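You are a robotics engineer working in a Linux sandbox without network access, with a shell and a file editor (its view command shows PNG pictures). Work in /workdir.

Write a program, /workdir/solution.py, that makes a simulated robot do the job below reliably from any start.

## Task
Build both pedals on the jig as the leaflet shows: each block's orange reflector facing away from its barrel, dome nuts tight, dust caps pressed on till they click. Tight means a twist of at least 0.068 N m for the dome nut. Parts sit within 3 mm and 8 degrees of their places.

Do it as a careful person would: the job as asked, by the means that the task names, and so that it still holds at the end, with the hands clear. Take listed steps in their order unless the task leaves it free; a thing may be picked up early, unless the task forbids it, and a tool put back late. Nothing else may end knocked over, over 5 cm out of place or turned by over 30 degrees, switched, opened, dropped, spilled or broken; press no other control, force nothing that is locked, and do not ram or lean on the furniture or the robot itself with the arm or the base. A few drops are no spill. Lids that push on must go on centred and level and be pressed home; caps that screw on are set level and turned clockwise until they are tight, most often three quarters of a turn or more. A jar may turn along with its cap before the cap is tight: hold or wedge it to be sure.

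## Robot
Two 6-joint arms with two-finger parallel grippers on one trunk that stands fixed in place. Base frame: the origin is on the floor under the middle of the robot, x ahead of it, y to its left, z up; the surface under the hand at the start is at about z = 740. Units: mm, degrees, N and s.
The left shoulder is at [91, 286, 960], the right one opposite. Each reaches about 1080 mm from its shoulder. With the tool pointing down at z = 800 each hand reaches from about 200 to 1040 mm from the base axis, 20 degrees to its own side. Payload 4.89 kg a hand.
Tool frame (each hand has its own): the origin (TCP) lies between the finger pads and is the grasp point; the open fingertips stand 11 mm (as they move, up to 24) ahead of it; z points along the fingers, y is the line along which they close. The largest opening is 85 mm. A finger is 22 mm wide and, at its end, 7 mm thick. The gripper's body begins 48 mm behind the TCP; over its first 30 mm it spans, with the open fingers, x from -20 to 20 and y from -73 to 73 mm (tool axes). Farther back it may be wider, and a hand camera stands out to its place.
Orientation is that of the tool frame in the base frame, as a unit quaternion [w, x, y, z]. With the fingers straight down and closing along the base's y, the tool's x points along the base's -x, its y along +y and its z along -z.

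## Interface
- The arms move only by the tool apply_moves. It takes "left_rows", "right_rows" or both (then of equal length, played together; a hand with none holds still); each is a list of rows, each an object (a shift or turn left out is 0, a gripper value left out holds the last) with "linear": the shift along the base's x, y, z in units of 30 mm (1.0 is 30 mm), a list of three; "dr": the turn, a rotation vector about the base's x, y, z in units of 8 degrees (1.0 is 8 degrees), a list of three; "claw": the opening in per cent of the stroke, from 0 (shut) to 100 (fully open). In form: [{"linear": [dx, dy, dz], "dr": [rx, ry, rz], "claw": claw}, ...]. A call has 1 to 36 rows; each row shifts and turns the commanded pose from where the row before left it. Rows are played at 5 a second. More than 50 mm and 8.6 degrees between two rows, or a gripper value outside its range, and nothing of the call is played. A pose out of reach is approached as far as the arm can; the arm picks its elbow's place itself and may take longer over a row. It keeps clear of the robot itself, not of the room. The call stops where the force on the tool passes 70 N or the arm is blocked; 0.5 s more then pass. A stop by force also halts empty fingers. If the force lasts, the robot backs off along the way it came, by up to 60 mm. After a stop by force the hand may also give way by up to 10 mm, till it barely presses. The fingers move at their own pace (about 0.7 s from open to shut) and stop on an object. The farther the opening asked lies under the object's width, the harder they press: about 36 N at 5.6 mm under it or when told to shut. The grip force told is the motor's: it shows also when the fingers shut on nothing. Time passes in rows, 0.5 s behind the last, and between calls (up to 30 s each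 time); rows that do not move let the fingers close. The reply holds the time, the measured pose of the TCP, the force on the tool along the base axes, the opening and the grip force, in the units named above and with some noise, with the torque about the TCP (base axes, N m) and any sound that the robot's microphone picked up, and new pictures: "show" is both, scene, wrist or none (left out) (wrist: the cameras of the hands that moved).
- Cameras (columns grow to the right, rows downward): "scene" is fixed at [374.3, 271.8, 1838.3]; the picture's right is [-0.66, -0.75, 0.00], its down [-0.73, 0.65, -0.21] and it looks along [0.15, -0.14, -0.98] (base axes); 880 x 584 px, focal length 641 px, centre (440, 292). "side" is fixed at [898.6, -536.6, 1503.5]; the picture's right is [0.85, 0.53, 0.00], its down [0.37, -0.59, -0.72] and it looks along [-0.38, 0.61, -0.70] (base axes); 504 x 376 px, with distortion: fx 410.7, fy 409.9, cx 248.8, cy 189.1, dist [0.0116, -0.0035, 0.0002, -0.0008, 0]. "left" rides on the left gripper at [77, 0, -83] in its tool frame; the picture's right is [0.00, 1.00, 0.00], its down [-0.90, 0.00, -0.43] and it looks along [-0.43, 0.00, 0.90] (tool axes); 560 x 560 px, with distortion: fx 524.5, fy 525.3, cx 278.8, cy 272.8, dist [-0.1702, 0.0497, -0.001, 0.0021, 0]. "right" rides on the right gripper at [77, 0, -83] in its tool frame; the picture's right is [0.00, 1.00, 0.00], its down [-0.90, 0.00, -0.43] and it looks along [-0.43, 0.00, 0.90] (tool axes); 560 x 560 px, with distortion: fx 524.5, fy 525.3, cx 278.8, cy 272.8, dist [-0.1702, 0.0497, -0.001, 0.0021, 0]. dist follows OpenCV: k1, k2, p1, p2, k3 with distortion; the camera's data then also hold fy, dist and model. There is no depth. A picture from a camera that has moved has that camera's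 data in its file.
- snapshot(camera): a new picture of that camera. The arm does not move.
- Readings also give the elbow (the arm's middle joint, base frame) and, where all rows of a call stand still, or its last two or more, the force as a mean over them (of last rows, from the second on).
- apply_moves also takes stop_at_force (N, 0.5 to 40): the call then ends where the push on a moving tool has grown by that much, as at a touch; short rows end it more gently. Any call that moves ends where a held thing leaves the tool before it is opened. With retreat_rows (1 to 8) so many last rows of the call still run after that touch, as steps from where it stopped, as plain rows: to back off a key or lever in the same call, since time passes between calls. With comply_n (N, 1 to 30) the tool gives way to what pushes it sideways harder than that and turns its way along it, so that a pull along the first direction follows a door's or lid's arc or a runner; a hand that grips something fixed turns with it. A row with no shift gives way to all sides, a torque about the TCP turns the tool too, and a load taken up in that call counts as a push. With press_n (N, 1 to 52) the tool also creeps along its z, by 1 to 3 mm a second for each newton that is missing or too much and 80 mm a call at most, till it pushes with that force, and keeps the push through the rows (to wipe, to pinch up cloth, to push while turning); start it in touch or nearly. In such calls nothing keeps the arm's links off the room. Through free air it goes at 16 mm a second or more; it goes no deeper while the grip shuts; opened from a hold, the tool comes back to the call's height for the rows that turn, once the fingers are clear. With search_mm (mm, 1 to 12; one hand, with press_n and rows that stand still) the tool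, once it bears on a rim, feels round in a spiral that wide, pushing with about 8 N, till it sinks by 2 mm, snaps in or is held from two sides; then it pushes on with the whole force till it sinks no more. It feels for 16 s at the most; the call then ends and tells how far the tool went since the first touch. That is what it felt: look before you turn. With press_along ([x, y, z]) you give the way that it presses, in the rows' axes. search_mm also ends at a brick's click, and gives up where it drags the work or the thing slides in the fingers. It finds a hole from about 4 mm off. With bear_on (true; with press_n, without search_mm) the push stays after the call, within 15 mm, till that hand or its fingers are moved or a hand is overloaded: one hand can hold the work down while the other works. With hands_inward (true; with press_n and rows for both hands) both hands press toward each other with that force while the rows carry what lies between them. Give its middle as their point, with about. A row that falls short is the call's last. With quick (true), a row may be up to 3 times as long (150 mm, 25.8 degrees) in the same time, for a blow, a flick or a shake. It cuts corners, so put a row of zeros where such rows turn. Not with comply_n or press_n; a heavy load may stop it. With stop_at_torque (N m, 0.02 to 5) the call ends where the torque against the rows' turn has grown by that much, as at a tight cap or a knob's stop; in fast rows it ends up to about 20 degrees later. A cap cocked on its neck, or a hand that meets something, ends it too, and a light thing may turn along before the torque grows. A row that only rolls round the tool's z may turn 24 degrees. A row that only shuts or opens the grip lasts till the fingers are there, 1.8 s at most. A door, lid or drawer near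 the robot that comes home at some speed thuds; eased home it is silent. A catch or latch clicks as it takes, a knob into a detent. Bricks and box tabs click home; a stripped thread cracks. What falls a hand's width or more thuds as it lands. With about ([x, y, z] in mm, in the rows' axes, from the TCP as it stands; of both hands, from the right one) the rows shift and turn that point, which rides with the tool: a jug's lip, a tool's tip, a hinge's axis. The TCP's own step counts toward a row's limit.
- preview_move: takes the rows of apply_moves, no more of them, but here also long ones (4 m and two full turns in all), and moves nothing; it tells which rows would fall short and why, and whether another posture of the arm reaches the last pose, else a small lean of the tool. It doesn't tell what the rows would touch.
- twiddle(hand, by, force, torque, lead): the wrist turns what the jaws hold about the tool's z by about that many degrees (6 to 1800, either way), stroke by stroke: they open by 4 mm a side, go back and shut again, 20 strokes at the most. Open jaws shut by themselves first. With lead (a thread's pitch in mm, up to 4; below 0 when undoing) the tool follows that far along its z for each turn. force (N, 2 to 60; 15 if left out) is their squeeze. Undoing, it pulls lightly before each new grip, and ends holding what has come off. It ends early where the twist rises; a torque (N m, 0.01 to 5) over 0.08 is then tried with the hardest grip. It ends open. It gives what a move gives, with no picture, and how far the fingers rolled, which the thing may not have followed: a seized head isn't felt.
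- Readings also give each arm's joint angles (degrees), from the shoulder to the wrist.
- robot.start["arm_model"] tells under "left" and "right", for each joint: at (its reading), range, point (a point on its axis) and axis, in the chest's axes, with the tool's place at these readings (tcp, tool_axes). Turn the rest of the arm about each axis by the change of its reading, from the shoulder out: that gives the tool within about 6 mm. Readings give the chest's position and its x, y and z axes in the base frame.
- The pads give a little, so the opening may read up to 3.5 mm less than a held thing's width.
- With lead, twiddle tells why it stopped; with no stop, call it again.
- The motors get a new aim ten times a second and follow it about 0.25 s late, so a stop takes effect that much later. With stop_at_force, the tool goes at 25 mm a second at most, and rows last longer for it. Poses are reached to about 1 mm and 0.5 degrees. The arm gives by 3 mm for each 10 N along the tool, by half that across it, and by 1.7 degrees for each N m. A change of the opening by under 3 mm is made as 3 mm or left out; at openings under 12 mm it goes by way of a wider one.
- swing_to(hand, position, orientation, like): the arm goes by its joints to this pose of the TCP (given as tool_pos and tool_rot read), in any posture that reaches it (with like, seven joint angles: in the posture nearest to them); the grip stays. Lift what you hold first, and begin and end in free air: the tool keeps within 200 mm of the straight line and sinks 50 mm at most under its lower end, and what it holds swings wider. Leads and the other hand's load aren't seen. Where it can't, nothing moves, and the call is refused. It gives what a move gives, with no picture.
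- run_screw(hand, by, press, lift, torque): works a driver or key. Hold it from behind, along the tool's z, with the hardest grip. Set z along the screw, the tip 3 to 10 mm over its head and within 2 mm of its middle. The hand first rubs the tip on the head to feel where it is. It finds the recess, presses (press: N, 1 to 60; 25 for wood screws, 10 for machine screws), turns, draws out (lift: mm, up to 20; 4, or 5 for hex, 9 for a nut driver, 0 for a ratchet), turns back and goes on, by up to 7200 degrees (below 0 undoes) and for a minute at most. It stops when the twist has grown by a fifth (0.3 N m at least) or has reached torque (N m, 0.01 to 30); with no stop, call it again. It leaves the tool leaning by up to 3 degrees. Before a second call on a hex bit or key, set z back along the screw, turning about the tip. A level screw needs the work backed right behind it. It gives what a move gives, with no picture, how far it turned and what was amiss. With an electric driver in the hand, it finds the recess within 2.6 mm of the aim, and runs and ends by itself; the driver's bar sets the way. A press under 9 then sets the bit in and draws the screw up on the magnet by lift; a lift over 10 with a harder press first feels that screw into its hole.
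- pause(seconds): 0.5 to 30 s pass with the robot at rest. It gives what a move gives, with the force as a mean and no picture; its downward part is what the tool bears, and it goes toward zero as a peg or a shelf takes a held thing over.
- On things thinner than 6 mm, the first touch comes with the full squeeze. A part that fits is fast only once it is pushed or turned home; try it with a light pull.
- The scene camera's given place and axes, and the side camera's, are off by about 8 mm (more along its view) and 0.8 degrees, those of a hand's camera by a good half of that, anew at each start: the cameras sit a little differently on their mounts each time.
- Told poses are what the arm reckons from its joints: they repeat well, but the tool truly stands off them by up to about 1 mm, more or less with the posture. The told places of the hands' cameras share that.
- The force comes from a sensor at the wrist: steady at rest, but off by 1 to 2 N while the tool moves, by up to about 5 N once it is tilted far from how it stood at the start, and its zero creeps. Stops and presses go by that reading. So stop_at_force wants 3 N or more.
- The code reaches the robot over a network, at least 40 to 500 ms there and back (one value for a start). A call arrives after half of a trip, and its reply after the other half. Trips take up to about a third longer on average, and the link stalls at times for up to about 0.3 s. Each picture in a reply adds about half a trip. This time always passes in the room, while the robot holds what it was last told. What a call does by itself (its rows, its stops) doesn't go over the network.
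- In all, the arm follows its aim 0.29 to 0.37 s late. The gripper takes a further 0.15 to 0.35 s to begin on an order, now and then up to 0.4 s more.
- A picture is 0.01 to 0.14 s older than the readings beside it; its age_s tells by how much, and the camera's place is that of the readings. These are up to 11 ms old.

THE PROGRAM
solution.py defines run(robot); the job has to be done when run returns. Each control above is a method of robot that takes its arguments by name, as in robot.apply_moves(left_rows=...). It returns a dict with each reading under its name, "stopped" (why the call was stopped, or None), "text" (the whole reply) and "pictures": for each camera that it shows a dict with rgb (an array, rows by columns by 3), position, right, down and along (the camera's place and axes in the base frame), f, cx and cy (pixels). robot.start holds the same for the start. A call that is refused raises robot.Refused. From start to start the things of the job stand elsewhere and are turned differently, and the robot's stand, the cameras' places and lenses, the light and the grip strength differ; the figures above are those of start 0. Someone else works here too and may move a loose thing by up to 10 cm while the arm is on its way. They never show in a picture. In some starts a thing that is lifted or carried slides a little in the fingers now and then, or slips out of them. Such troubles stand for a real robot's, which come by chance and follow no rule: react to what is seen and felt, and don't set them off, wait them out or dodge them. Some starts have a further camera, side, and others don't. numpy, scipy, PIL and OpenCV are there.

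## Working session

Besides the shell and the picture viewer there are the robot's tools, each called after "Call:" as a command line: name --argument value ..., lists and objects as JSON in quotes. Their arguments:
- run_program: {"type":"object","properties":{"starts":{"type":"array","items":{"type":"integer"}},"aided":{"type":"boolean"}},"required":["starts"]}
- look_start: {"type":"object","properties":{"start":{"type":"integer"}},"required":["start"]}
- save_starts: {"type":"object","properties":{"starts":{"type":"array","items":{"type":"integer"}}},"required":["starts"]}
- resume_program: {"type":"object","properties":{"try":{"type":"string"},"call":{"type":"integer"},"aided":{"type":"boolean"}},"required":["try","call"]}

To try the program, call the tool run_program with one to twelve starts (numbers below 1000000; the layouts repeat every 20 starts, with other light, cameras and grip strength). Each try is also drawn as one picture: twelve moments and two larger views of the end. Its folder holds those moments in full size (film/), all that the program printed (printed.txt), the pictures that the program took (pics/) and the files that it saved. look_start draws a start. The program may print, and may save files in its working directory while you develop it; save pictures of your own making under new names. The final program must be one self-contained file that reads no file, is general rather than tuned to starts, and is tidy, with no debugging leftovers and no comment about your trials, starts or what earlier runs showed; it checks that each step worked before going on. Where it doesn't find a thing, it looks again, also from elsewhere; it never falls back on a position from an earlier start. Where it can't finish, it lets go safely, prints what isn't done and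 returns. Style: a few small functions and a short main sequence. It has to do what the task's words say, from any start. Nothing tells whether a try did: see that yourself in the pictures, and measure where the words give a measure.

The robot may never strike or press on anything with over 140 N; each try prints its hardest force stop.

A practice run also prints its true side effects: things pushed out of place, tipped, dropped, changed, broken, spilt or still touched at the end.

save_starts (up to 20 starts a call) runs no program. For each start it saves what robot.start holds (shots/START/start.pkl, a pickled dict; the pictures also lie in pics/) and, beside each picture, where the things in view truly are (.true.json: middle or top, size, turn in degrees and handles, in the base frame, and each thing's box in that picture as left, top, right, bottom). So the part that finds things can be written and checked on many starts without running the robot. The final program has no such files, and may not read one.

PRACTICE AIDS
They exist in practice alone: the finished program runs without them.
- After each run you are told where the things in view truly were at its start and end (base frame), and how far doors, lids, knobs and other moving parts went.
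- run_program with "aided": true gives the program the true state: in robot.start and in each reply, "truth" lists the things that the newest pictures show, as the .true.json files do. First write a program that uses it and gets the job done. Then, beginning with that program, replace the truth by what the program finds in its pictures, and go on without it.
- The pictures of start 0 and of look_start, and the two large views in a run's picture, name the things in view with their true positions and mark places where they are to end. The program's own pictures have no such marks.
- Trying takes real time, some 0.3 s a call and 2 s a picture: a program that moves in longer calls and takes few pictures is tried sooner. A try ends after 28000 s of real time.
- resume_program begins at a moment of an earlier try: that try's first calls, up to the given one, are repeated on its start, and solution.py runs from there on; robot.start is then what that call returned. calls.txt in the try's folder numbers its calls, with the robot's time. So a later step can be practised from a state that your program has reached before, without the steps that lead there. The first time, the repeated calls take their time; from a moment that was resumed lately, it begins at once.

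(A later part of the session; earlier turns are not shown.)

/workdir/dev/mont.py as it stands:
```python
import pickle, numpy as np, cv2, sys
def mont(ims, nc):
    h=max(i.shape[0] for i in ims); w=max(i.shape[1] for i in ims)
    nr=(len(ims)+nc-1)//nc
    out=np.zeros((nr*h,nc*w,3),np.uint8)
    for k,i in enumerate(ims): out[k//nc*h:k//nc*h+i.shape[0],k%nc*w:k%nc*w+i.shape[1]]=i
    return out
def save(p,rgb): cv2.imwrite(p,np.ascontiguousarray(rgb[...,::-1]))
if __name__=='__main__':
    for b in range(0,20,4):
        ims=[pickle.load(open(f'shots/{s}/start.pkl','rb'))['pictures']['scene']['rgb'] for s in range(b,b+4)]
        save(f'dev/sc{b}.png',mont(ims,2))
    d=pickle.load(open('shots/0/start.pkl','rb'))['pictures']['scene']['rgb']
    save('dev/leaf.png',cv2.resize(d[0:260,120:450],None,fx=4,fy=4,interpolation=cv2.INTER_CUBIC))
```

View /workdir/dev/a.png

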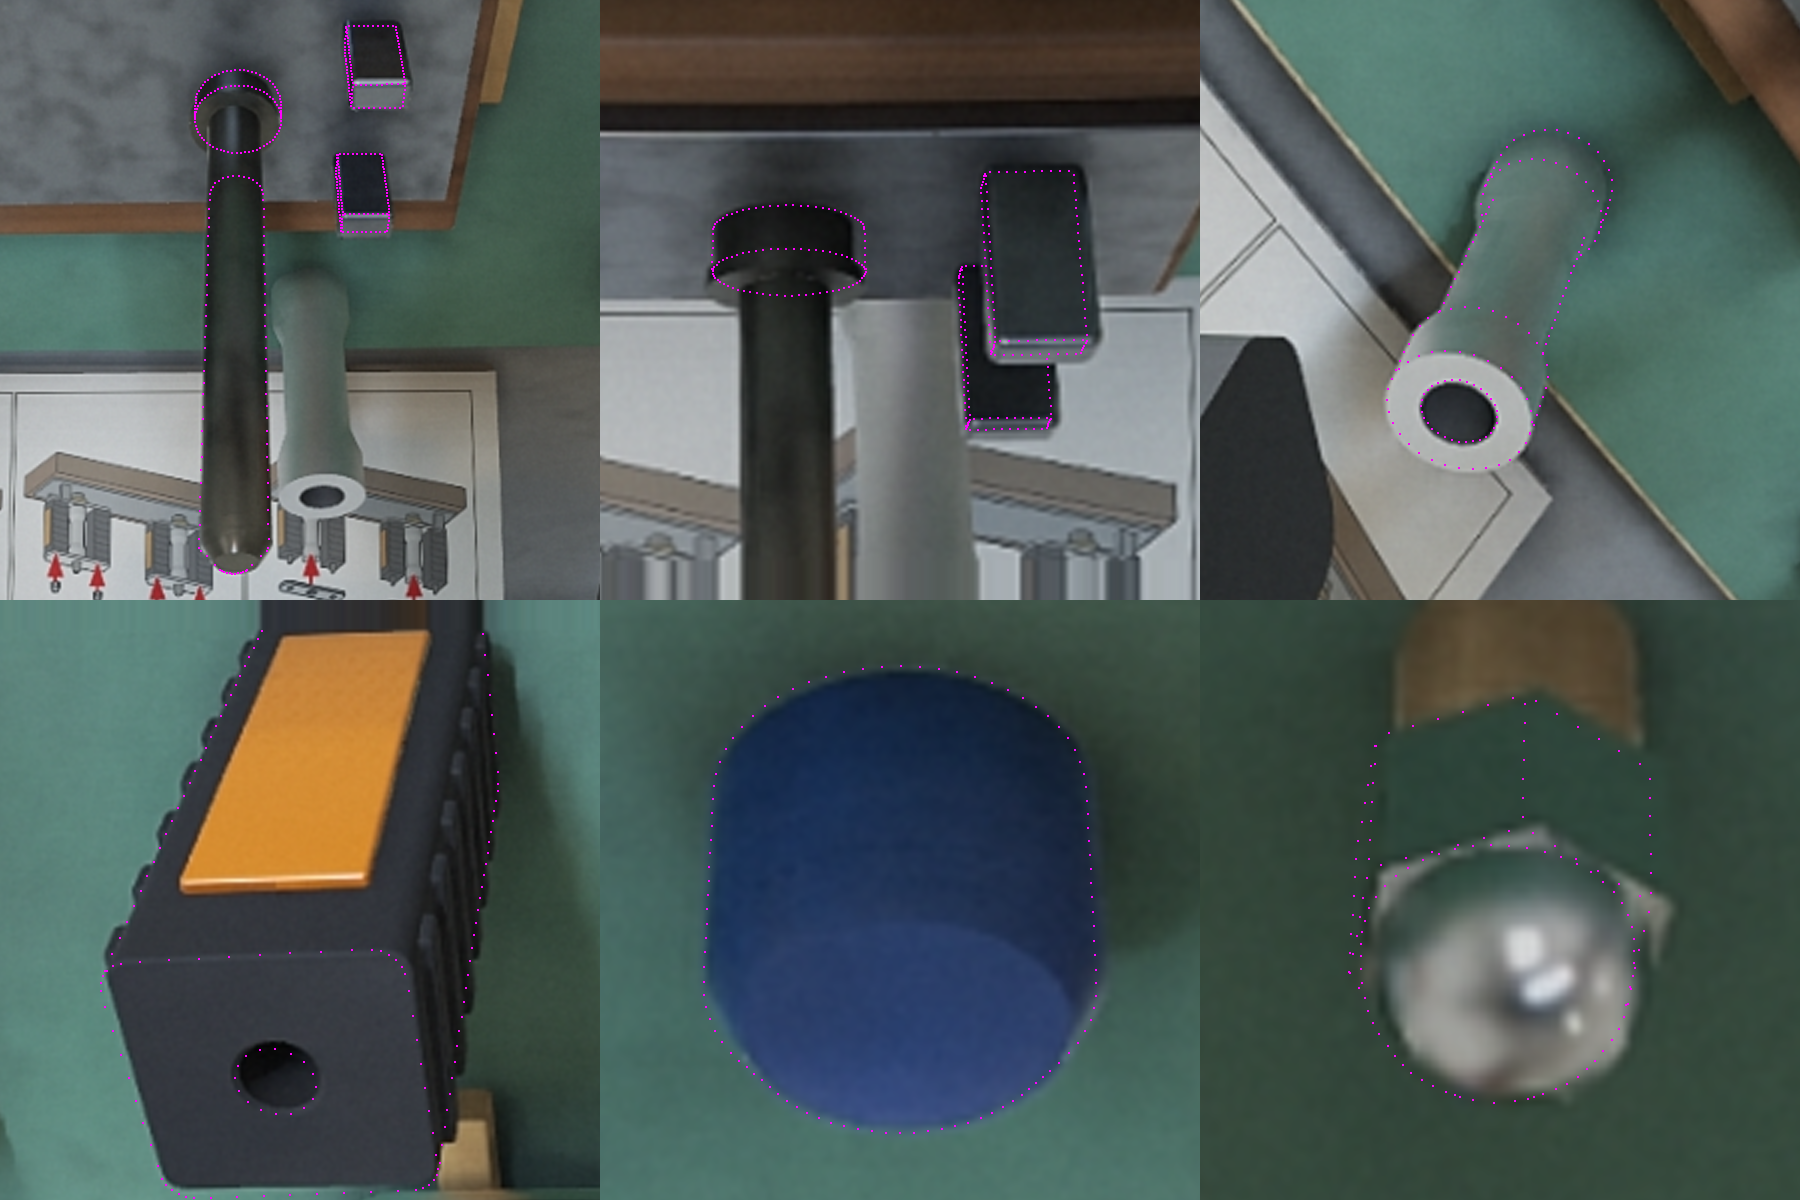

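```bash
cd /workdir; cat > dev/base.py <<'E'
import numpy as np, cv2, pickle, time
from scipy.spatial.transform import Rotation as Rot

def quat_to_mat(q): return Rot.from_quat([q[1],q[2],q[3],q[0]]).as_matrix()
def Rz(d): return Rot.from_euler('z',d,degrees=True).as_matrix()
def Ry(d): return Rot.from_euler('y',d,degrees=True).as_matrix()
def Rx(d): return Rot.from_euler('x',d,degrees=True).as_matrix()
DOWN=np.diag([-1.,1,-1])
OUT=[]
def tip(g): return 24-57.15+np.sqrt(57.15**2-(g/2-6)**2)
class Arm:
    def __init__(s,robot,side):
        s.robot,s.side=robot,side; s.r=robot.start; s.sync()
    def sync(s):
        s.p=np.array(s.r[s.side+'_tool_pos'],float); s.R=quat_to_mat(s.r[s.side+'_tool_rot'])
    def get(s,k): return np.array(s.r[s.side+'_'+k])
    def rows(s,p,R,step=45.,turn=8.,claw=None):
        p=np.array(p,float); d=p-s.p; rv=Rot.from_matrix(R@s.R.T).as_rotvec(degrees=True)
        n=int(max(1,np.ceil(np.linalg.norm(d)/step),np.ceil(np.linalg.norm(rv)/turn)))
        row={'linear':list(d/n/30),'dr':list(rv/n/8)}
        if claw is not None: row['claw']=claw/0.85
        s.p,s.R=p,R
        return [dict(row) for _ in range(n)]
    def log(s,name):
        r=s.r; known=('clock','left','right','chest')
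        extra=[l for l in r['text'].split('\n') if not l.startswith(known)]
        yaw=Rot.from_matrix(quat_to_mat(r[s.side+'_tool_rot'])@DOWN).as_rotvec(degrees=True).round(1)
        print(name,r['clock'],s.get('tool_pos'),yaw,'F',s.get('wrist_force'),'T',s.get('torque'),'g',s.get('finger_gap'),s.get('gripper_force'),r['stopped'] or '',extra or '')
        if r.get('pictures'): OUT.append((name,{k:v for k,v in r.items()})); pickle.dump(OUT,open('explore.pkl','wb'))
    def play(s,rows,name='',**kw):
        show=kw.pop('show',None)
        for i in range(0,len(rows),36):
            k=dict(kw)
            if show and i+36>=len(rows): k['show']=show
            s.r=s.robot.apply_moves(**{s.side+'_rows':rows[i:i+36]},**k)
            if s.r['stopped']: break
        s.log(name); s.sync()
        return s.r
    def go(s,p,R=None,step=45.,turn=8.,claw=None,still=0,**kw):
        return s.play(s.rows(p,s.R if R is None else R,step,turn,claw)+[{}]*still,**kw)
    def grip(s,w,**kw): return s.play([{'claw':max(w,0)/0.85}],**kw)
E
cat dev/base.py > solution.py; cat >> solution.py <<'E'
def run(robot):
    L=Arm(robot,'left'); R=Arm(robot,'right')
    R.go([450,-300,1050])
    SP=np.array([681.8,219.9])
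    def pick(xy,z,Rm,op,cl,zc,name):
        L.go([*L.p[:2],max(L.p[2],990)],L.R)
        L.go([*xy,990],Rm,claw=op)
        L.go([*xy,z+40],Rm,still=2)
        L.go([*xy,z],Rm,step=5,stop_at_force=8,name=name+' down',show='wrist')
        L.grip(cl,name=name+' grip')
        L.go([*xy,z+30],Rm,step=6,name=name+' lift')
        L.go([*xy,zc],Rm,step=30,still=1,name=name+' up',show='wrist')
    def put(xy,zc,z0,z1,Rm,op,name):
        L.go([*xy,zc],Rm,step=30,turn=6,still=2)
        L.go([*xy,z0+4],Rm,still=2,name=name+' over',show='wrist')
        L.go([*xy,z0-12],Rm,step=1,stop_at_force=5,name=name+' enter')
        L.go([*xy,z1],Rm,step=4,stop_at_force=8,name=name+' down',show='wrist')
        L.grip(op,name=name+' open')
        L.go([*xy,980],Rm,step=20,still=1,name=name+' off',show='wrist')
    TOP=894.5
    z=760.5+tip(24); pick([556.6,214.7],z,DOWN,36,0,950,'bearing')
    put(SP,950,TOP+z-761,TOP-48+3,DOWN,32,'bearing')
    z=832+tip(68); pick([761.4,374.7],z,DOWN,82,0,1010,'inner')
    put(SP,1010,TOP+z-762,799+z-762-2,DOWN,80,'inner')
    z=812+tip(22); pick([780.6,241.4],z,DOWN,36,0,1010,'barrel')
    put(SP,1010,TOP+z-754,803+z-754-2,Rz(90)@DOWN,32,'barrel')
    z=808+tip(24); pick([681.5,344.8],z,DOWN,38,0,1010,'block')
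    put(SP+[0,31],1010,886.5+z-754,803+z-754-2,Rz(-90)@DOWN,32,'block')
    pick([804.4,512.6],z,Rz(74)@DOWN,38,0,1010,'block2')
    put(SP-[0,31],1010,886.5+z-754,803+z-754-2,Rz(90)@DOWN,32,'block2')
E
```

```text
(no output)
```

Call:
run_program --starts '[0]' --aided true

```text
start 0: the program ran to its end; ended at 158 s after 66 calls; force stops 0; side effects: none; picture: runs/004_start0/film.png
truly, at the start (base frame, mm): ball bearing middle [556.0, 214.0, 764.0], turned -90.0 degrees; inner plate with tie rods middle [761.0, 374.0, 806.0], turned -90.0 degrees; pedal barrel middle [780.0, 241.0, 790.0], turned -111.0 degrees; outer plate middle [601.0, 369.0, 764.0], turned -90.0 degrees; rubber block middle [681.0, 344.0, 790.0], turned 180.0 degrees; rubber block middle [804.0, 512.0, 790.0], turned -106.0 degrees; ball bearing middle [556.0, 74.0, 764.0], turned -90.0 degrees; inner plate with tie rods middle [761.0, -86.0, 806.0], turned -90.0 degrees; pedal barrel middle [636.0, -280.0, 776.0], turned -47.0 degrees; outer plate middle [601.0, -81.0, 764.0], turned -90.0 degrees; rubber block middle [755.0, 50.0, 790.0], turned -59.0 degrees; rubber block middle [601.0, -182.0, 790.0], turned 48.0 degrees; dome nut middle [531.0, 344.0, 768.0], turned -90.0 degrees; dome nut middle [531.0, 404.0, 768.0], turned -90.0 degrees; dust cap middle [612.0, 514.0, 763.0], turned -109.0 degrees; dome nut middle [531.0, -56.0, 768.0], turned -90.0 degrees
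truly, at the end (base frame, mm): ball bearing middle [681.0, 219.0, 797.0], turned -89.0 degrees; inner plate with tie rods middle [681.0, 219.0, 845.0], turned -89.0 degrees; pedal barrel middle [681.0, 219.0, 841.0], turned -20.0 degrees; outer plate middle [601.0, 369.0, 764.0], turned -90.0 degrees; rubber block middle [680.0, 251.0, 841.0], turned 92.0 degrees; rubber block middle [681.0, 188.0, 841.0], turned -91.0 degrees; ball bearing middle [556.0, 74.0, 764.0], turned -90.0 degrees; inner plate with tie rods middle [761.0, -86.0, 806.0], turned -90.0 degrees; pedal barrel middle [636.0, -280.0, 776.0], turned -47.0 degrees; outer plate middle [601.0, -81.0, 764.0], turned -90.0 degrees; rubber block middle [755.0, 50.0, 790.0], turned -59.0 degrees; rubber block middle [601.0, -182.0, 790.0], turned 48.0 degrees; dome nut middle [531.0, 344.0, 768.0], turned -90.0 degrees; dome nut middle [531.0, 404.0, 768.0], turned -90.0 degrees; dust cap middle [612.0, 514.0, 763.0], turned -109.0 degrees; dome nut middle [531.0, -56.0, 768.0], turned -90.0 degrees
2] g 24.2 35.5  
block up 105.1 [ 681.2  344.4 1010.4] [ 0.3  0.1 -0.1] F [ 0.1  0.8 -1.1] T [-0.11 -0.01  0.01] g 24.2 35.8  
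 109.4 [ 682.2  251.2 1010.1] [ -0.  -0. -90.] F [-1.2  0.6 -0.6] T [-0.11 -0.18  0.  ] g 24.2 35.8  
block over 110.8 [681.7 251.1 968.4] [  0.1  -0.1 -90. ] F [-0.8 -0.3 -0.3] T [ 0.03 -0.14  0.01] g 24.2 35.9  
block enter 115.0 [681.5 251.  951.7] [  0.    0.  -89.9] F [-0.6  0.5 -0.4] T [-0.07 -0.09  0.01] g 24.2 35.8  
block down 119.8 [681.9 251.1 883. ] [  0.1  -0.1 -89.9] F [-0.6  0.2  0.6] T [-0.05 -0.12  0.01] g 24.2 35.9 stopped in row 19 (left hand): the force on the tool changed by as much as was asked; the commanded pose now lies on the row's line, as far along as the tool got ["stopped in row 19 (left hand): the force on the tool changed by as much as was asked; the commanded pose now lies on the row's line, as far along as the tool got"]
block open 121.7 [681.9 251.1 883. ] [  0.1  -0.1 -89.9] F [-0.8  0.7 -0.2] T [-0.11 -0.11  0.02] g 32.0 0.1  
block off 123.6 [681.5 251.1 980.3] [ -0.5   0.3 -89.8] F [-0.2  0.2  0. ] T [-0.08 -0.04  0.  ] g 32.0 0.0  
 124.8 [681.3 250.9 989.4] [ -0.5   0.3 -89.8] F [-0.5  0.7  0.1] T [-0.15 -0.05 -0.01] g 32.0 0.1  
 129.7 [805.5 513.7 989.4] [-0.4  0.4 73.6] F [-0.2  0.1  0.6] T [-0.03 -0.04 -0.01] g 37.8 0.0  
 131.5 [804.4 512.1 871.6] [ 0.4  0.  74. ] F [-0.3  0.7 -0.5] T [-0.12 -0.03  0.  ] g 37.8 0.2  
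block2 down 133.9 [804.1 512.9 831.5] [-0.1 -0.1 74. ] F [-0.5  0.1  0.4] T [-0.05 -0.08 -0.01] g 37.8 0.0  
block2 grip 136.2 [804.1 512.8 831.6] [-0.1 -0.1 74. ] F [-0.3  0.   0.6] T [-0.04 -0.06 -0.01] g 24.2 35.6  
block2 lift 138.1 [804.2 512.8 861.7] [-0.1 -0.1 74. ] F [ 0.3  0.  -1. ] T [-0.03  0.03 -0.01] g 24.2 36.0  
block2 up 140.1 [ 804.2  513.3 1010.1] [ 0.2  0.4 74. ] F [-0.1  0.3 -0.4] T [-0.08 -0.05  0.  ] g 24.2 35.7  
 143.8 [ 682.   189.3 1010. ] [ 0.1 -0.3 90.2] F [-0.1  1.2  0.2] T [-0.21 -0.03 -0.01] g 24.2 35.6  
block2 over 145.2 [681.7 189.  968.5] [-0.1  0.  90.2] F [-0.1  0.5 -0.8] T [-0.1  -0.01  0.  ] g 24.2 35.5  
block2 enter 149.5 [681.4 188.9 951.8] [-0.1  0.  90.2] F [-1.3  0.3  0. ] T [-0.05 -0.18  0.02] g 24.2 35.8  
block2 down 154.1 [682.  188.6 882.4] [ 0.  -0.1 89.6] F [-1.9 -0.3  7.1] T [ 0.08 -0.03  0.03] g 24.2 35.9  
block2 open 156.1 [682.  188.7 882.5] [ 0.  -0.1 89.6] F [-0.6  0.   0.4] T [-0.04 -0.1   0.01] g 32.0 0.0  
block2 off 158.1 [681.7 189.  976.9] [-0.1  0.4 90.2] F [-0.8  0.2  0.2] T [-0.05 -0.13 -0.02] g 32.0 0.1
```

```bash
cd /workdir; grep -E "grip|up|enter|down|open" runs/004_start0/printed.txt | cut -c1-170 | head -20; python3 -c "
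import pickle,sys; sys.path.insert(0,'dev')
from mont import *
o=pickle.load(open('runs/004_start0/explore.pkl','rb'))
print([n for n,r in o])
ims=[cv2.resize(r['pictures']['left']['rgb'],None,fx=.7,fy=.7,interpolation=cv2.INTER_AREA) for n,r in o]
save('dev/a.png',mont(ims[:20],5))
"
```

```text
bearing down 9.1 [556.4 214.5 784. ] [0.  0.  0.1] F [-0.8  0.4  0.2] T [-0.06 -0.1   0.01] g 36.3 0.0  
bearing grip 10.6 [556.4 214.5 784. ] [ 0.   0.  -0.5] F [-1.4  0.4  0.5] T [-0.07 -0.18  0.  ] g 24.2 35.5  
bearing up 14.5 [556.5 214.8 950.4] [0.  0.  0.1] F [-1.2 -0.2  0.1] T [ 0.   -0.18 -0.01] g 24.2 36.2  
bearing enter 22.2 [681.5 219.6 905.9] [0.  0.  0.1] F [-0.5  0.4  0.3] T [-0.09 -0.07  0.  ] g 24.2 35.8  
bearing down 26.1 [681.7 219.7 848.8] [ 0.  -0.1 -0.5] F [-0.6  0.3 -0.2] T [-0.05 -0.08  0.02] g 24.2 35.2  
bearing open 27.5 [681.7 219.7 848.8] [ 0.  -0.1 -0.5] F [-0.6  0.4  0. ] T [-0.07 -0.09  0.02] g 32.0 0.1  
inner down 37.5 [761.8 374.9 848.2] [0.  0.1 0. ] F [-1.2  0.4  0.9] T [-0.08 -0.17  0.  ] g 82.3 0.1  
inner grip 39.6 [761.7 374.8 848.4] [0.  0.1 0. ] F [-1.4  0.4  0.6] T [-0.08 -0.2   0.01] g 67.5 35.5  
inner up 43.6 [ 761.1  374.8 1010.4] [0.  0.1 0. ] F [-0.8  0.5 -1.1] T [-0.1  -0.13 -0.02] g 67.5 36.0  
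inner enter 51.8 [682.  220.  968.4] [-0.3 -0.1  0. ] F [-0.4  0.2 -0.6] T [-0.06 -0.05  0.  ] g 67.5 35.5  
inner down 57.2 [682.1 219.6 887.3] [0.1 0.2 0. ] F [-0.6  0.3  0.7] T [-0.07 -0.19 -0.01] g 67.5 35.4 stopped in row 22 (left hand): the force on the tool changed by as 
inner open 58.6 [682.1 219.6 887.3] [0.1 0.2 0. ] F [-1.1  0.3  0.2] T [-0.07 -0.15 -0.02] g 80.7 0.1  
barrel down 67.3 [781.1 241.  835.8] [-0.1 -0.2  0. ] F [-0.8  0.6  0.4] T [-0.08 -0.12  0.01] g 36.3 0.1  
barrel grip 68.8 [781.2 240.9 835.8] [0.2 0.2 0. ] F [-0.7  1.   0.3] T [-0.14 -0.05 -0.01] g 21.4 35.8  
barrel up 72.6 [ 780.5  241.8 1009.7] [-0.2  0.3  0. ] F [-0.2  1.  -0.1] T [-0.17 -0.04 -0.01] g 21.4 36.4  
barrel enter 82.6 [681.7 219.5 964.7] [ 0.  -0.1 90.4] F [-0.8  0.5 -0.1] T [-0.08 -0.12  0.01] g 21.4 35.7  
barrel down 87.8 [682.  219.7 886.7] [-0.1  0.3 89.8] F [-0.9  0.6  0.6] T [-0.1  -0.15  0.01] g 21.4 35.6 stopped in row 21 (left hand): the force on the tool changed by
barrel open 89.2 [682.  219.7 886.8] [-0.1  0.3 89.8] F [-1.   0.4 -0.1] T [-0.09 -0.13  0.01] g 32.4 0.1  
block down 99.7 [681.4 345.1 832.1] [ 0.1 -0.2  0.3] F [-0.8  0.   0.3] T [-0.04 -0.1   0.01] g 38.2 0.2  
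block grip 101.2 [681.4 345.1 832.3] [ 0.1 -0.2  0.3] F [-0.8 -0.1  0.5] T [-0.04 -0.12  0.02] g 24.2 35.9  
['bearing down', 'bearing up', 'bearing over', 'bearing down', 'bearing off', 'inner down', 'inner up', 'inner over', 'inner down', 'inner off', 'barrel down', 'barrel up', 'barrel over', 'barrel down', 'barrel off', 'block down', 'block up', 'block over', 'block down', 'block off', 'block2 down', 'block2 up', 'block2 over', 'block2 down', 'block2 off']
```

View /workdir/dev/a.png

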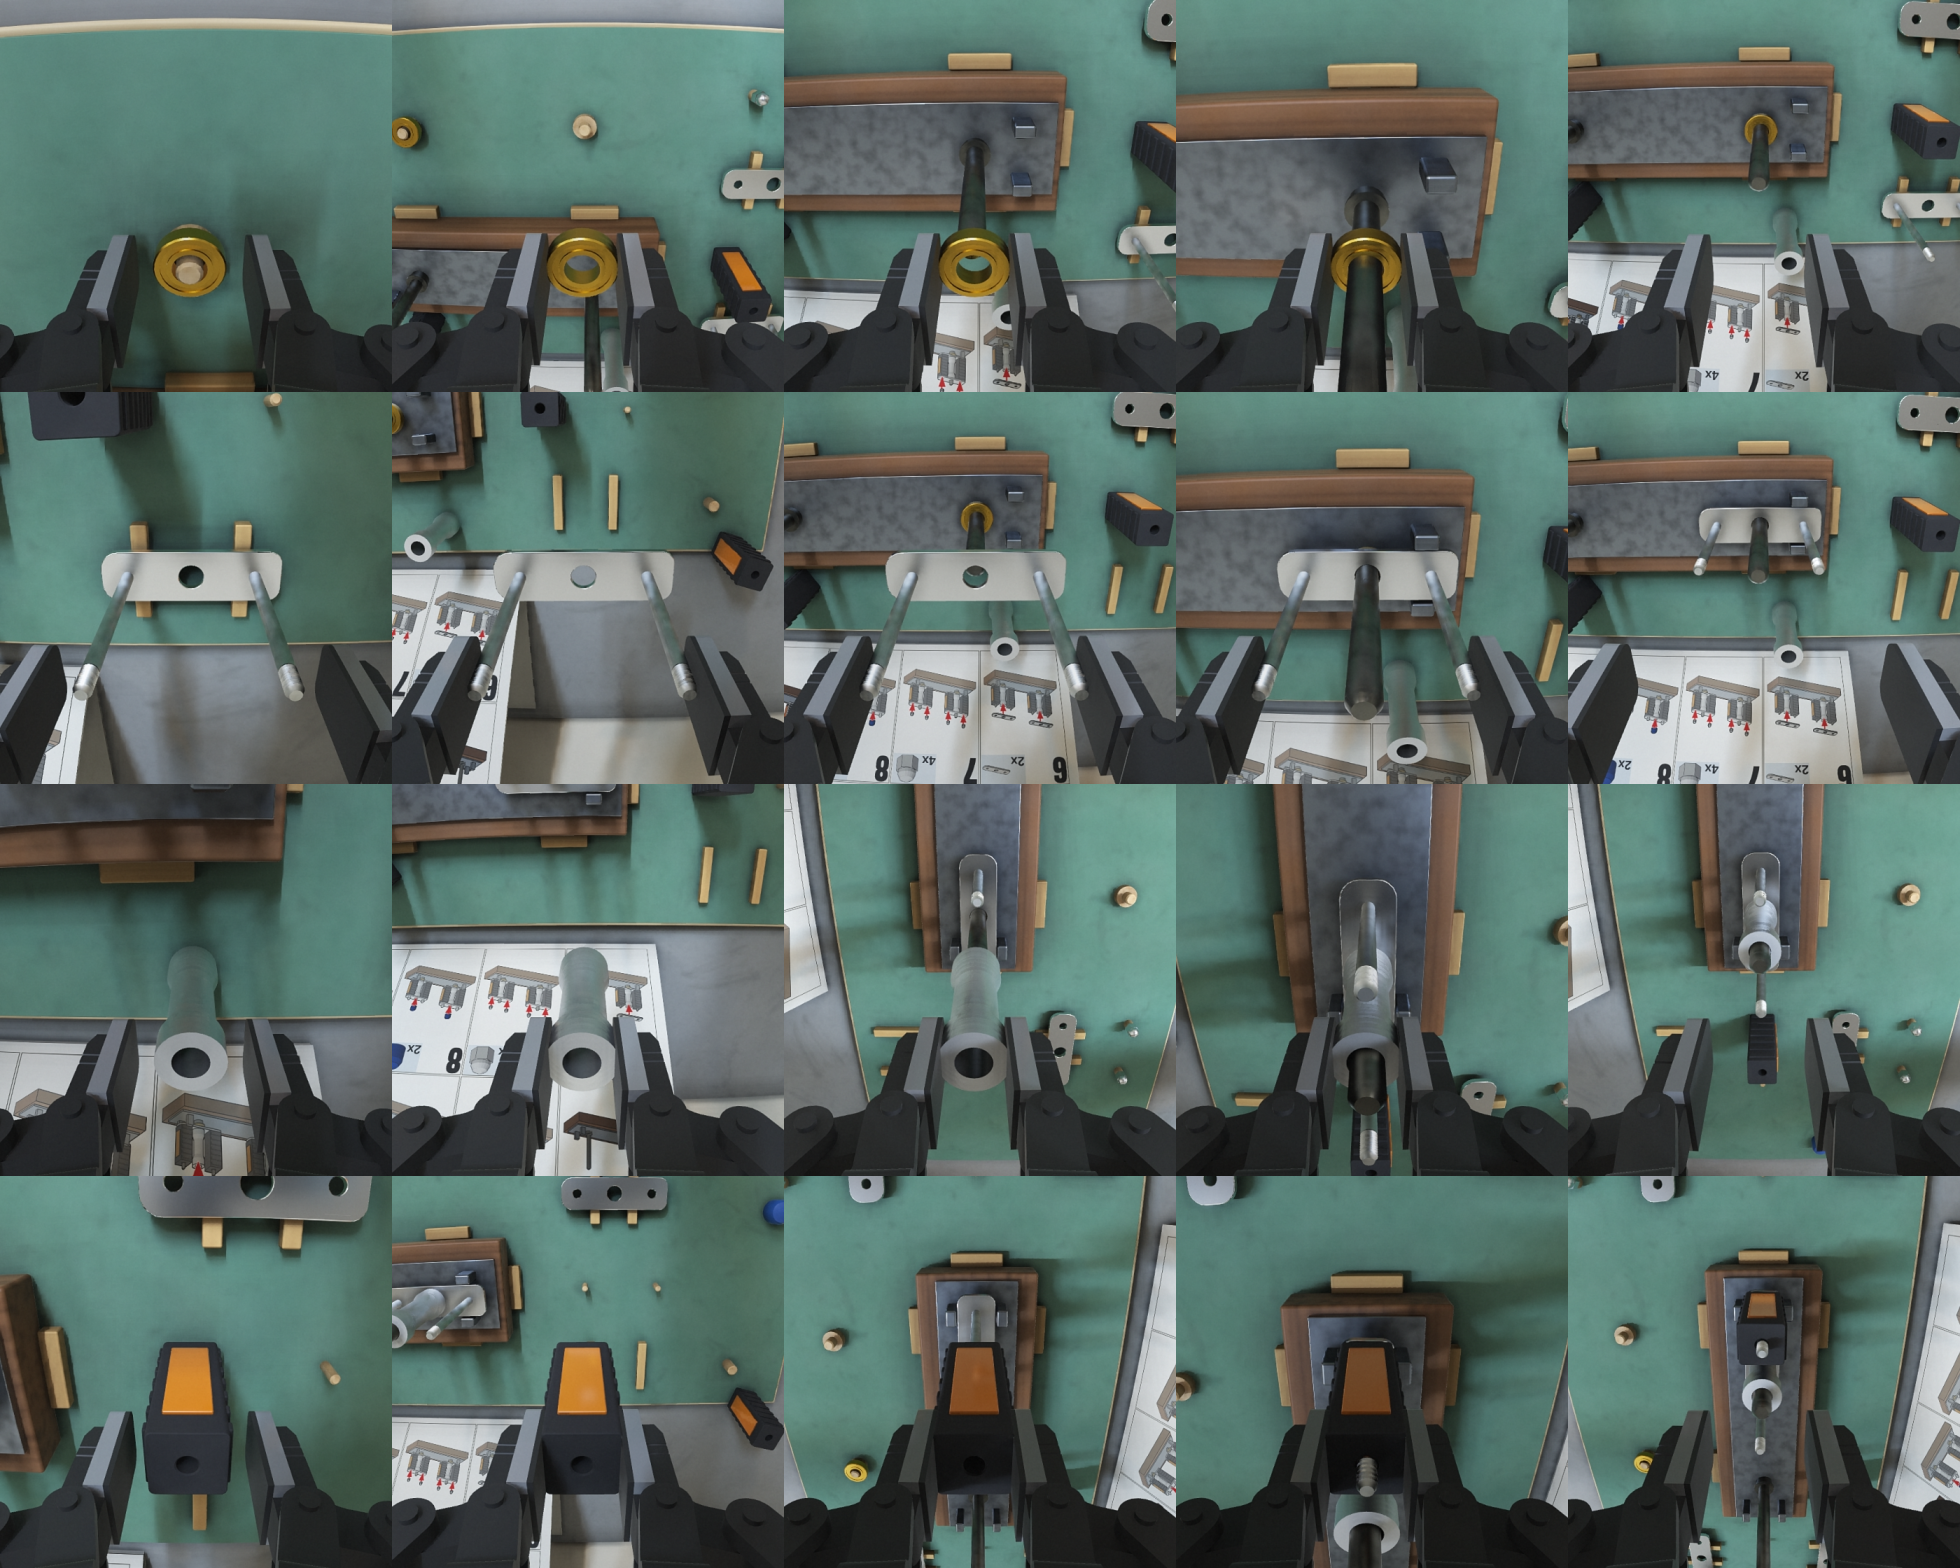

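```bash
cd /workdir; cat dev/base.py > solution.py; cat >> solution.py <<'E'
def run(robot):
    L=Arm(robot,'left'); R=Arm(robot,'right')
    SP=np.array([681.8,219.9])
    def pick(xy,z,Rm,op,cl,zc,name):
        L.go([*L.p[:2],max(L.p[2],960)],L.R)
        L.go([*xy,960],Rm,claw=op)
        L.go([*xy,z+40],Rm,still=2)
        L.go([*xy,z],Rm,step=5,stop_at_force=8,name=name+' down',show='wrist')
        L.grip(cl,name=name+' grip')
        L.go([*xy,z+30],Rm,step=6,name=name+' lift')
        L.go([*xy,zc],Rm,step=30,still=1,name=name+' up',show='wrist')
    def put(xy,zc,z0,z1,Rm,op,name):
        L.go([*xy,zc],Rm,step=30,turn=6,still=2)
        L.go([*xy,z0+4],Rm,still=2,name=name+' over',show='wrist')
        L.go([*xy,z1],Rm,step=1,stop_at_force=5,name=name+' down',show='wrist')
        if op is None: return
        L.grip(op,name=name+' open')
        L.go([*xy,960],Rm,step=20,still=1,name=name+' off',show='wrist')
    TOP=894.5
    z=761+tip(26); pick([601.4,369.7],z,Rz(90)@DOWN,38,0,950,'outer')
    put(SP,950,TOP+z-762,877+z-762-3,Rz(90)@DOWN,34,'outer')
    z=763.5+tip(10); pick([531.4,344.7],z,DOWN,22,0,950,'nut')
    put(SP+[-0.7,31],950,888.5+z-762,881+z-762-2,DOWN,None,'nut')
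    for k in range(3):
        L.r=robot.twiddle(hand='left',by=720,force=15,torque=0.1,lead=1.0); L.log('twiddle'); L.sync()
        L.r=robot.snapshot(camera='left'); L.log('tw')
E
```

```text
(no output)
```

Call:
resume_program --try "runs/004_start0" --call 66 --aided true

```text
start 0: the program crashed; ended at 256 s after 24 calls; force stops 0; side effects: none; picture: runs/005_start0/film.png
truly, at the start (base frame, mm): ball bearing middle [556.0, 214.0, 764.0], turned -90.0 degrees; inner plate with tie rods middle [761.0, 374.0, 806.0], turned -90.0 degrees; pedal barrel middle [780.0, 241.0, 790.0], turned -111.0 degrees; outer plate middle [601.0, 369.0, 764.0], turned -90.0 degrees; rubber block middle [681.0, 344.0, 790.0], turned 180.0 degrees; rubber block middle [804.0, 512.0, 790.0], turned -106.0 degrees; ball bearing middle [556.0, 74.0, 764.0], turned -90.0 degrees; inner plate with tie rods middle [761.0, -86.0, 806.0], turned -90.0 degrees; pedal barrel middle [636.0, -280.0, 776.0], turned -47.0 degrees; outer plate middle [601.0, -81.0, 764.0], turned -90.0 degrees; rubber block middle [755.0, 50.0, 790.0], turned -59.0 degrees; rubber block middle [601.0, -182.0, 790.0], turned 48.0 degrees; dome nut middle [531.0, 344.0, 768.0], turned -90.0 degrees; dome nut middle [531.0, 404.0, 768.0], turned -90.0 degrees; dust cap middle [612.0, 514.0, 763.0], turned -109.0 degrees; dome nut middle [531.0, -56.0, 768.0], turned -90.0 degrees
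truly, at the end (base frame, mm): ball bearing middle [681.0, 219.0, 797.0], turned -91.0 degrees; inner plate with tie rods middle [680.0, 220.0, 845.0], turned -92.0 degrees; pedal barrel middle [681.0, 219.0, 841.0], turned -23.0 degrees; outer plate middle [681.0, 220.0, 879.0], turned -92.0 degrees; rubber block middle [681.0, 251.0, 841.0], turned 89.0 degrees; rubber block middle [680.0, 189.0, 841.0], turned -93.0 degrees; ball bearing middle [556.0, 74.0, 764.0], turned -90.0 degrees; inner plate with tie rods middle [761.0, -86.0, 806.0], turned -90.0 degrees; pedal barrel middle [636.0, -280.0, 776.0], turned -47.0 degrees; outer plate middle [601.0, -81.0, 764.0], turned -90.0 degrees; rubber block middle [755.0, 50.0, 790.0], turned -59.0 degrees; rubber block middle [601.0, -182.0, 790.0], turned 48.0 degrees; dome nut middle [681.0, 251.0, 891.0], turned -90.0 degrees; dome nut middle [531.0, 404.0, 768.0], turned -90.0 degrees; dust cap middle [612.0, 514.0, 763.0], turned -109.0 degrees; dome nut middle [531.0, -56.0, 768.0], turned -90.0 degrees
 0.  -0.1 89.7] F [-0.5  0.1 -0.5] T [-0.03 -0.08 -0.01] g 26.1 35.2  
outer down 180.6 [681.9 219.9 898.4] [ 0.  -0.1 90.2] F [-0.8  0.3  3.7] T [-0.07  0.07  0.01] g 26.1 35.8  
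outer open 182.1 [682.1 220.  896.3] [ 0.  -0.1 90.2] F [-0.2 -0.2  0.4] T [-0.01 -0.03  0.01] g 34.3 0.1  
outer off 183.8 [681.7 219.9 960.4] [-0.1  0.4 89.6] F [-0.6  0.2  0.2] T [-0.05 -0.12  0.  ] g 34.3 0.1  
 184.9 [681.7 219.9 960.2] [-0.1  0.4 89.6] F [-0.8  0.4  0.2] T [-0.08 -0.14  0.  ] g 34.3 0.0  
 188.1 [531.2 344.6 959.8] [-0.1 -0.1 -0.1] F [-0.8  0.6  0.4] T [-0.12 -0.11 -0.01] g 22.2 0.0  
 190.0 [532.2 344.6 828.2] [ 0.  -0.1  0. ] F [0.1 0.4 0.2] T [-0.08  0.    0.01] g 22.2 0.1  
nut down 192.6 [531.3 344.7 787.2] [ 0.  -0.1  0. ] F [0.3 0.4 0.1] T [-0.08  0.03  0.02] g 22.2 0.1  
nut grip 194.3 [531.3 344.8 787.3] [ 0.  -0.1  0.5] F [-0.2  0.5  0.7] T [-0.09 -0.03  0.03] g 10.1 36.0  
nut lift 196.3 [531.4 344.9 817.8] [ 0.  -0.1  0. ] F [-0.4 -0.1 -0.1] T [-0.01 -0.07 -0.03] g 10.1 36.1  
nut up 198.3 [531.2 344.9 950. ] [0.  0.5 0. ] F [-0.6  0.2 -0.3] T [-0.06 -0.1  -0.02] g 10.1 36.2  
 200.8 [681.7 250.4 949.2] [ 0.2 -0.1  0. ] F [ 0.1  0.1 -0.3] T [-0.04  0.   -0.02] g 10.1 35.2  
nut over 202.2 [680.3 251.4 918.5] [-0.2  0.1  0. ] F [ 0.1 -0.1  0.2] T [-0.01  0.02  0.  ] g 10.1 35.4  
nut down 205.3 [681.2 251.1 912.1] [-0.1  0.1  0. ] F [-0.4  0.   0.6] T [-0.02 -0.07 -0.02] g 10.1 36.2 stopped in row 12 (left hand): the force on the tool changed by as much as was asked; the commanded pose now lies on the row's line, as far along as the tool got ["stopped in row 12 (left hand): the force on the tool changed by as much as was asked; the commanded pose now lies on the row's line, as far along as the tool got"]
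twiddle 255.4 [681.3 250.8 910.7] [ 0.7 -0.5  0. ] F [-0.4  0.   0.2] T [-0.02 -0.06 -0.04] g 16.0 0.1  ['fingers rolled: 720.0', 'strokes: 6']
Traceback (most recent call last):
  File "solution.py", line 67, in run
    L.r=robot.snapshot(camera='left'); L.log('tw')
                                       ~~~~~^^^^^^
  File "solution.py", line 27, in log
    yaw=Rot.from_matrix(quat_to_mat(r[s.side+'_tool_rot'])@DOWN).as_rotvec(degrees=True).round(1)
                                    ~^^^^^^^^^^^^^^^^^^^^
KeyError: 'left_tool_rot'
```

```bash
cd /workdir; tail -3 runs/005_start0/calls.txt; cat dev/base.py > solution.py; cat >> solution.py <<'E'
def run(robot):
    L=Arm(robot,'left')
    for k in range(4):
        L.r=robot.twiddle(hand='left',by=720,force=15,torque=0.1,lead=1.0); L.log('twiddle'); L.sync()
        L.play([{}],name='tw',show='wrist')
        print([t for t in L.r['truth'] if t['name']=='dome nut' and t['centre'][2]>800])
E
```

```text
88 205.3 s apply_moves
89 255.4 s twiddle
90 255.6 s snapshot
```

Call:
resume_program --try "runs/005_start0" --call 89 --aided true

```text
start 0: the program ran to its end; ended at 385 s after 8 calls; force stops 0; side effects: none; picture: runs/006_start0/film.png
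truly, at the start (base frame, mm): ball bearing middle [556.0, 214.0, 764.0], turned -90.0 degrees; inner plate with tie rods middle [761.0, 374.0, 806.0], turned -90.0 degrees; pedal barrel middle [780.0, 241.0, 790.0], turned -111.0 degrees; outer plate middle [601.0, 369.0, 764.0], turned -90.0 degrees; rubber block middle [681.0, 344.0, 790.0], turned 180.0 degrees; rubber block middle [804.0, 512.0, 790.0], turned -106.0 degrees; ball bearing middle [556.0, 74.0, 764.0], turned -90.0 degrees; inner plate with tie rods middle [761.0, -86.0, 806.0], turned -90.0 degrees; pedal barrel middle [636.0, -280.0, 776.0], turned -47.0 degrees; outer plate middle [601.0, -81.0, 764.0], turned -90.0 degrees; rubber block middle [755.0, 50.0, 790.0], turned -59.0 degrees; rubber block middle [601.0, -182.0, 790.0], turned 48.0 degrees; dome nut middle [531.0, 344.0, 768.0], turned -90.0 degrees; dome nut middle [531.0, 404.0, 768.0], turned -90.0 degrees; dust cap middle [612.0, 514.0, 763.0], turned -109.0 degrees; dome nut middle [531.0, -56.0, 768.0], turned -90.0 degrees
truly, at the end (base frame, mm): inner plate with tie rods middle [680.0, 219.0, 845.0], turned -94.0 degrees; pedal barrel middle [681.0, 219.0, 841.0], turned -25.0 degrees; outer plate middle [681.0, 219.0, 879.0], turned -94.0 degrees; rubber block middle [682.0, 250.0, 841.0], turned 88.0 degrees; rubber block middle [678.0, 188.0, 841.0], turned -95.0 degrees; ball bearing middle [556.0, 74.0, 764.0], turned -90.0 degrees; inner plate with tie rods middle [761.0, -86.0, 806.0], turned -90.0 degrees; pedal barrel middle [636.0, -280.0, 776.0], turned -47.0 degrees; outer plate middle [601.0, -81.0, 764.0], turned -90.0 degrees; rubber block middle [755.0, 50.0, 790.0], turned -59.0 degrees; rubber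 block middle [601.0, -182.0, 790.0], turned 48.0 degrees; dome nut middle [683.0, 250.0, 887.0], turned -118.0 degrees; dome nut middle [531.0, 404.0, 768.0], turned -90.0 degrees; dome nut middle [531.0, -56.0, 768.0], turned -90.0 degrees; dome nut middle [531.0, -116.0, 768.0], turned -90.0 degrees; dust cap middle [673.0, -160.0, 763.0], turned -56.0 degrees
twiddle 305.8 [682.8 250.1 910.7] [ 0.7 -0.8 -0.3] F [-0.2  0.   0.1] T [-0.03 -0.06 -0.01] g 17.2 0.1  ['fingers rolled: 720.0', 'strokes: 6']
tw 306.8 [682.8 250.1 910.7] [ 0.7 -0.8 -0.3] F [-0.3  0.1  0.1] T [-0.05 -0.07 -0.01] g 17.2 0.0  
[{'name': 'dome nut', 'centre': [682.0, 250.0, 889.0], 'size': [10.0, 12.0, 13.0], 'yaw': -90.0, 'tilt': 0, 'foot_top_z': [883.0, 896.0]}]
twiddle 357.4 [683.2 249.6 910.2] [ 0.8 -0.7 -0.5] F [-0.1  0.1 -0.4] T [-0.03 -0.03 -0.01] g 16.0 0.0  ['fingers rolled: 720.0', 'strokes: 6']
tw 358.4 [683.2 249.6 910.2] [ 0.8 -0.7 -0.5] F [ 0.1  0.2 -0.3] T [-0.05  0.   -0.02] g 16.0 0.1  
[{'name': 'dome nut', 'centre': [683.0, 250.0, 888.0], 'size': [10.0, 12.0, 13.0], 'yaw': -90.0, 'tilt': 1, 'foot_top_z': [881.0, 894.0]}]
twiddle 371.0 [683.2 249.4 910.4] [  0.8  -0.3 -22.6] F [-0.3  0.4 -0.6] T [-0.1  -0.03 -0.01] g 16.0 0.0 the twist at the wrist rose to the torque asked for ['fingers rolled: 9.0', 'strokes: 2', 'stopped: the twist at the wrist rose to the torque asked for']
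tw 371.9 [683.2 249.4 910.4] [  0.8  -0.3 -22.6] F [-0.2  0.2 -0.5] T [-0.07 -0.03 -0.02] g 16.0 0.1  
[{'name': 'dome nut', 'centre': [682.0, 250.0, 887.0], 'size': [10.0, 12.0, 13.0], 'yaw': -111.0, 'tilt': 0, 'foot_top_z': [881.0, 894.0]}]
twiddle 384.1 [683.9 249.4 910.4] [  0.8  -0.6 -30.3] F [ 0.4  0.  -0.1] T [-0.04  0.02 -0.02] g 16.4 0.2 the twist at the wrist rose to the torque asked for ['fingers rolled: 1.0', 'strokes: 2', 'stopped: the twist at the wrist rose to the torque asked for']
tw 385.0 [683.9 249.4 910.4] [  0.8  -0.6 -30.3] F [ 0.2 -0.2 -0.1] T [-0.03  0.01 -0.03] g 16.4 0.0  
[{'name': 'dome nut', 'centre': [683.0, 250.0, 887.0], 'size': [10.0, 12.0, 13.0], 'yaw': -118.0, 'tilt': 0, 'foot_top_z': [881.0, 894.0]}]
```

```bash
cd /workdir; tail -1 runs/006_start0/calls.txt; cat dev/base.py > solution.py; cat >> solution.py <<'E'
def run(robot):
    L=Arm(robot,'left')
    SP=np.array([681.8,219.9])
    def tr(n): print([(t['centre'],t['yaw'],t['tilt']) for t in L.r['truth'] if t['name']==n and t['centre'][2]>800])
    def pick(xy,z,Rm,op,cl,zc,name):
        L.go([*L.p[:2],max(L.p[2],960)],L.R)
        L.go([*xy,960],Rm,claw=op)
        L.go([*xy,z+40],Rm,still=2)
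        L.go([*xy,z],Rm,step=5,stop_at_force=8,name=name+' down')
        L.grip(cl,name=name+' grip')
        L.go([*xy,z+30],Rm,step=6)
        L.go([*xy,zc],Rm,step=30,still=1,name=name+' up',show='wrist')
    def put(xy,zc,z0,z1,Rm,name):
        L.go([*xy,zc],Rm,step=30,turn=8,still=2)
        L.go([*xy,z0+4],Rm,still=2,name=name+' over')
        L.go([*xy,z1],Rm,step=1,stop_at_force=5,name=name+' down',show='wrist')
    z=763.5+tip(10); pick([531.4,404.7],z,DOWN,22,0,950,'nut')
    xy=SP+[-2.6,-30.8]
    put(xy,950,888.5+z-762,881+z-762-2,Rz(150)@DOWN,'nut')
    z=L.p[2]
    for k in range(9):
        z=max(z-300/360,906.3)
        L.play([{'dr':[0,0,-2.5],'linear':[0,0,(z-L.p[2])/15/30]}]*15,name='turn',stop_at_torque=0.08,show='wrist'); tr('dome nut')
        if L.r['stopped']: break
        L.grip(19)
        L.play([{'dr':[0,0,2.5]}]*15)
        L.go([*xy,z],Rz(150)@DOWN,still=1)
        L.grip(0,name='regrip')
    for k in range(25):
        L.play([{'dr':[0,0,-3/8]},{},{}],name='more')
    L.grip(20)
    z=758+tip(21); pick([612.4,514.9],z,Rz(20)@DOWN,34,0,950,'cap')
    put(SP,950,894.5+z-754,880+z-754,Rz(90)@DOWN,'cap'); tr('dust cap')
    for k in range(14):
        L.play([{'linear':[0,0,-1.5/30]},{},{}],name='press')
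        if L.get('wrist_force')[2]>50: break
    L.play([{}],show='wrist'); tr('dust cap')
E
```

```text
97 385.0 s apply_moves
```

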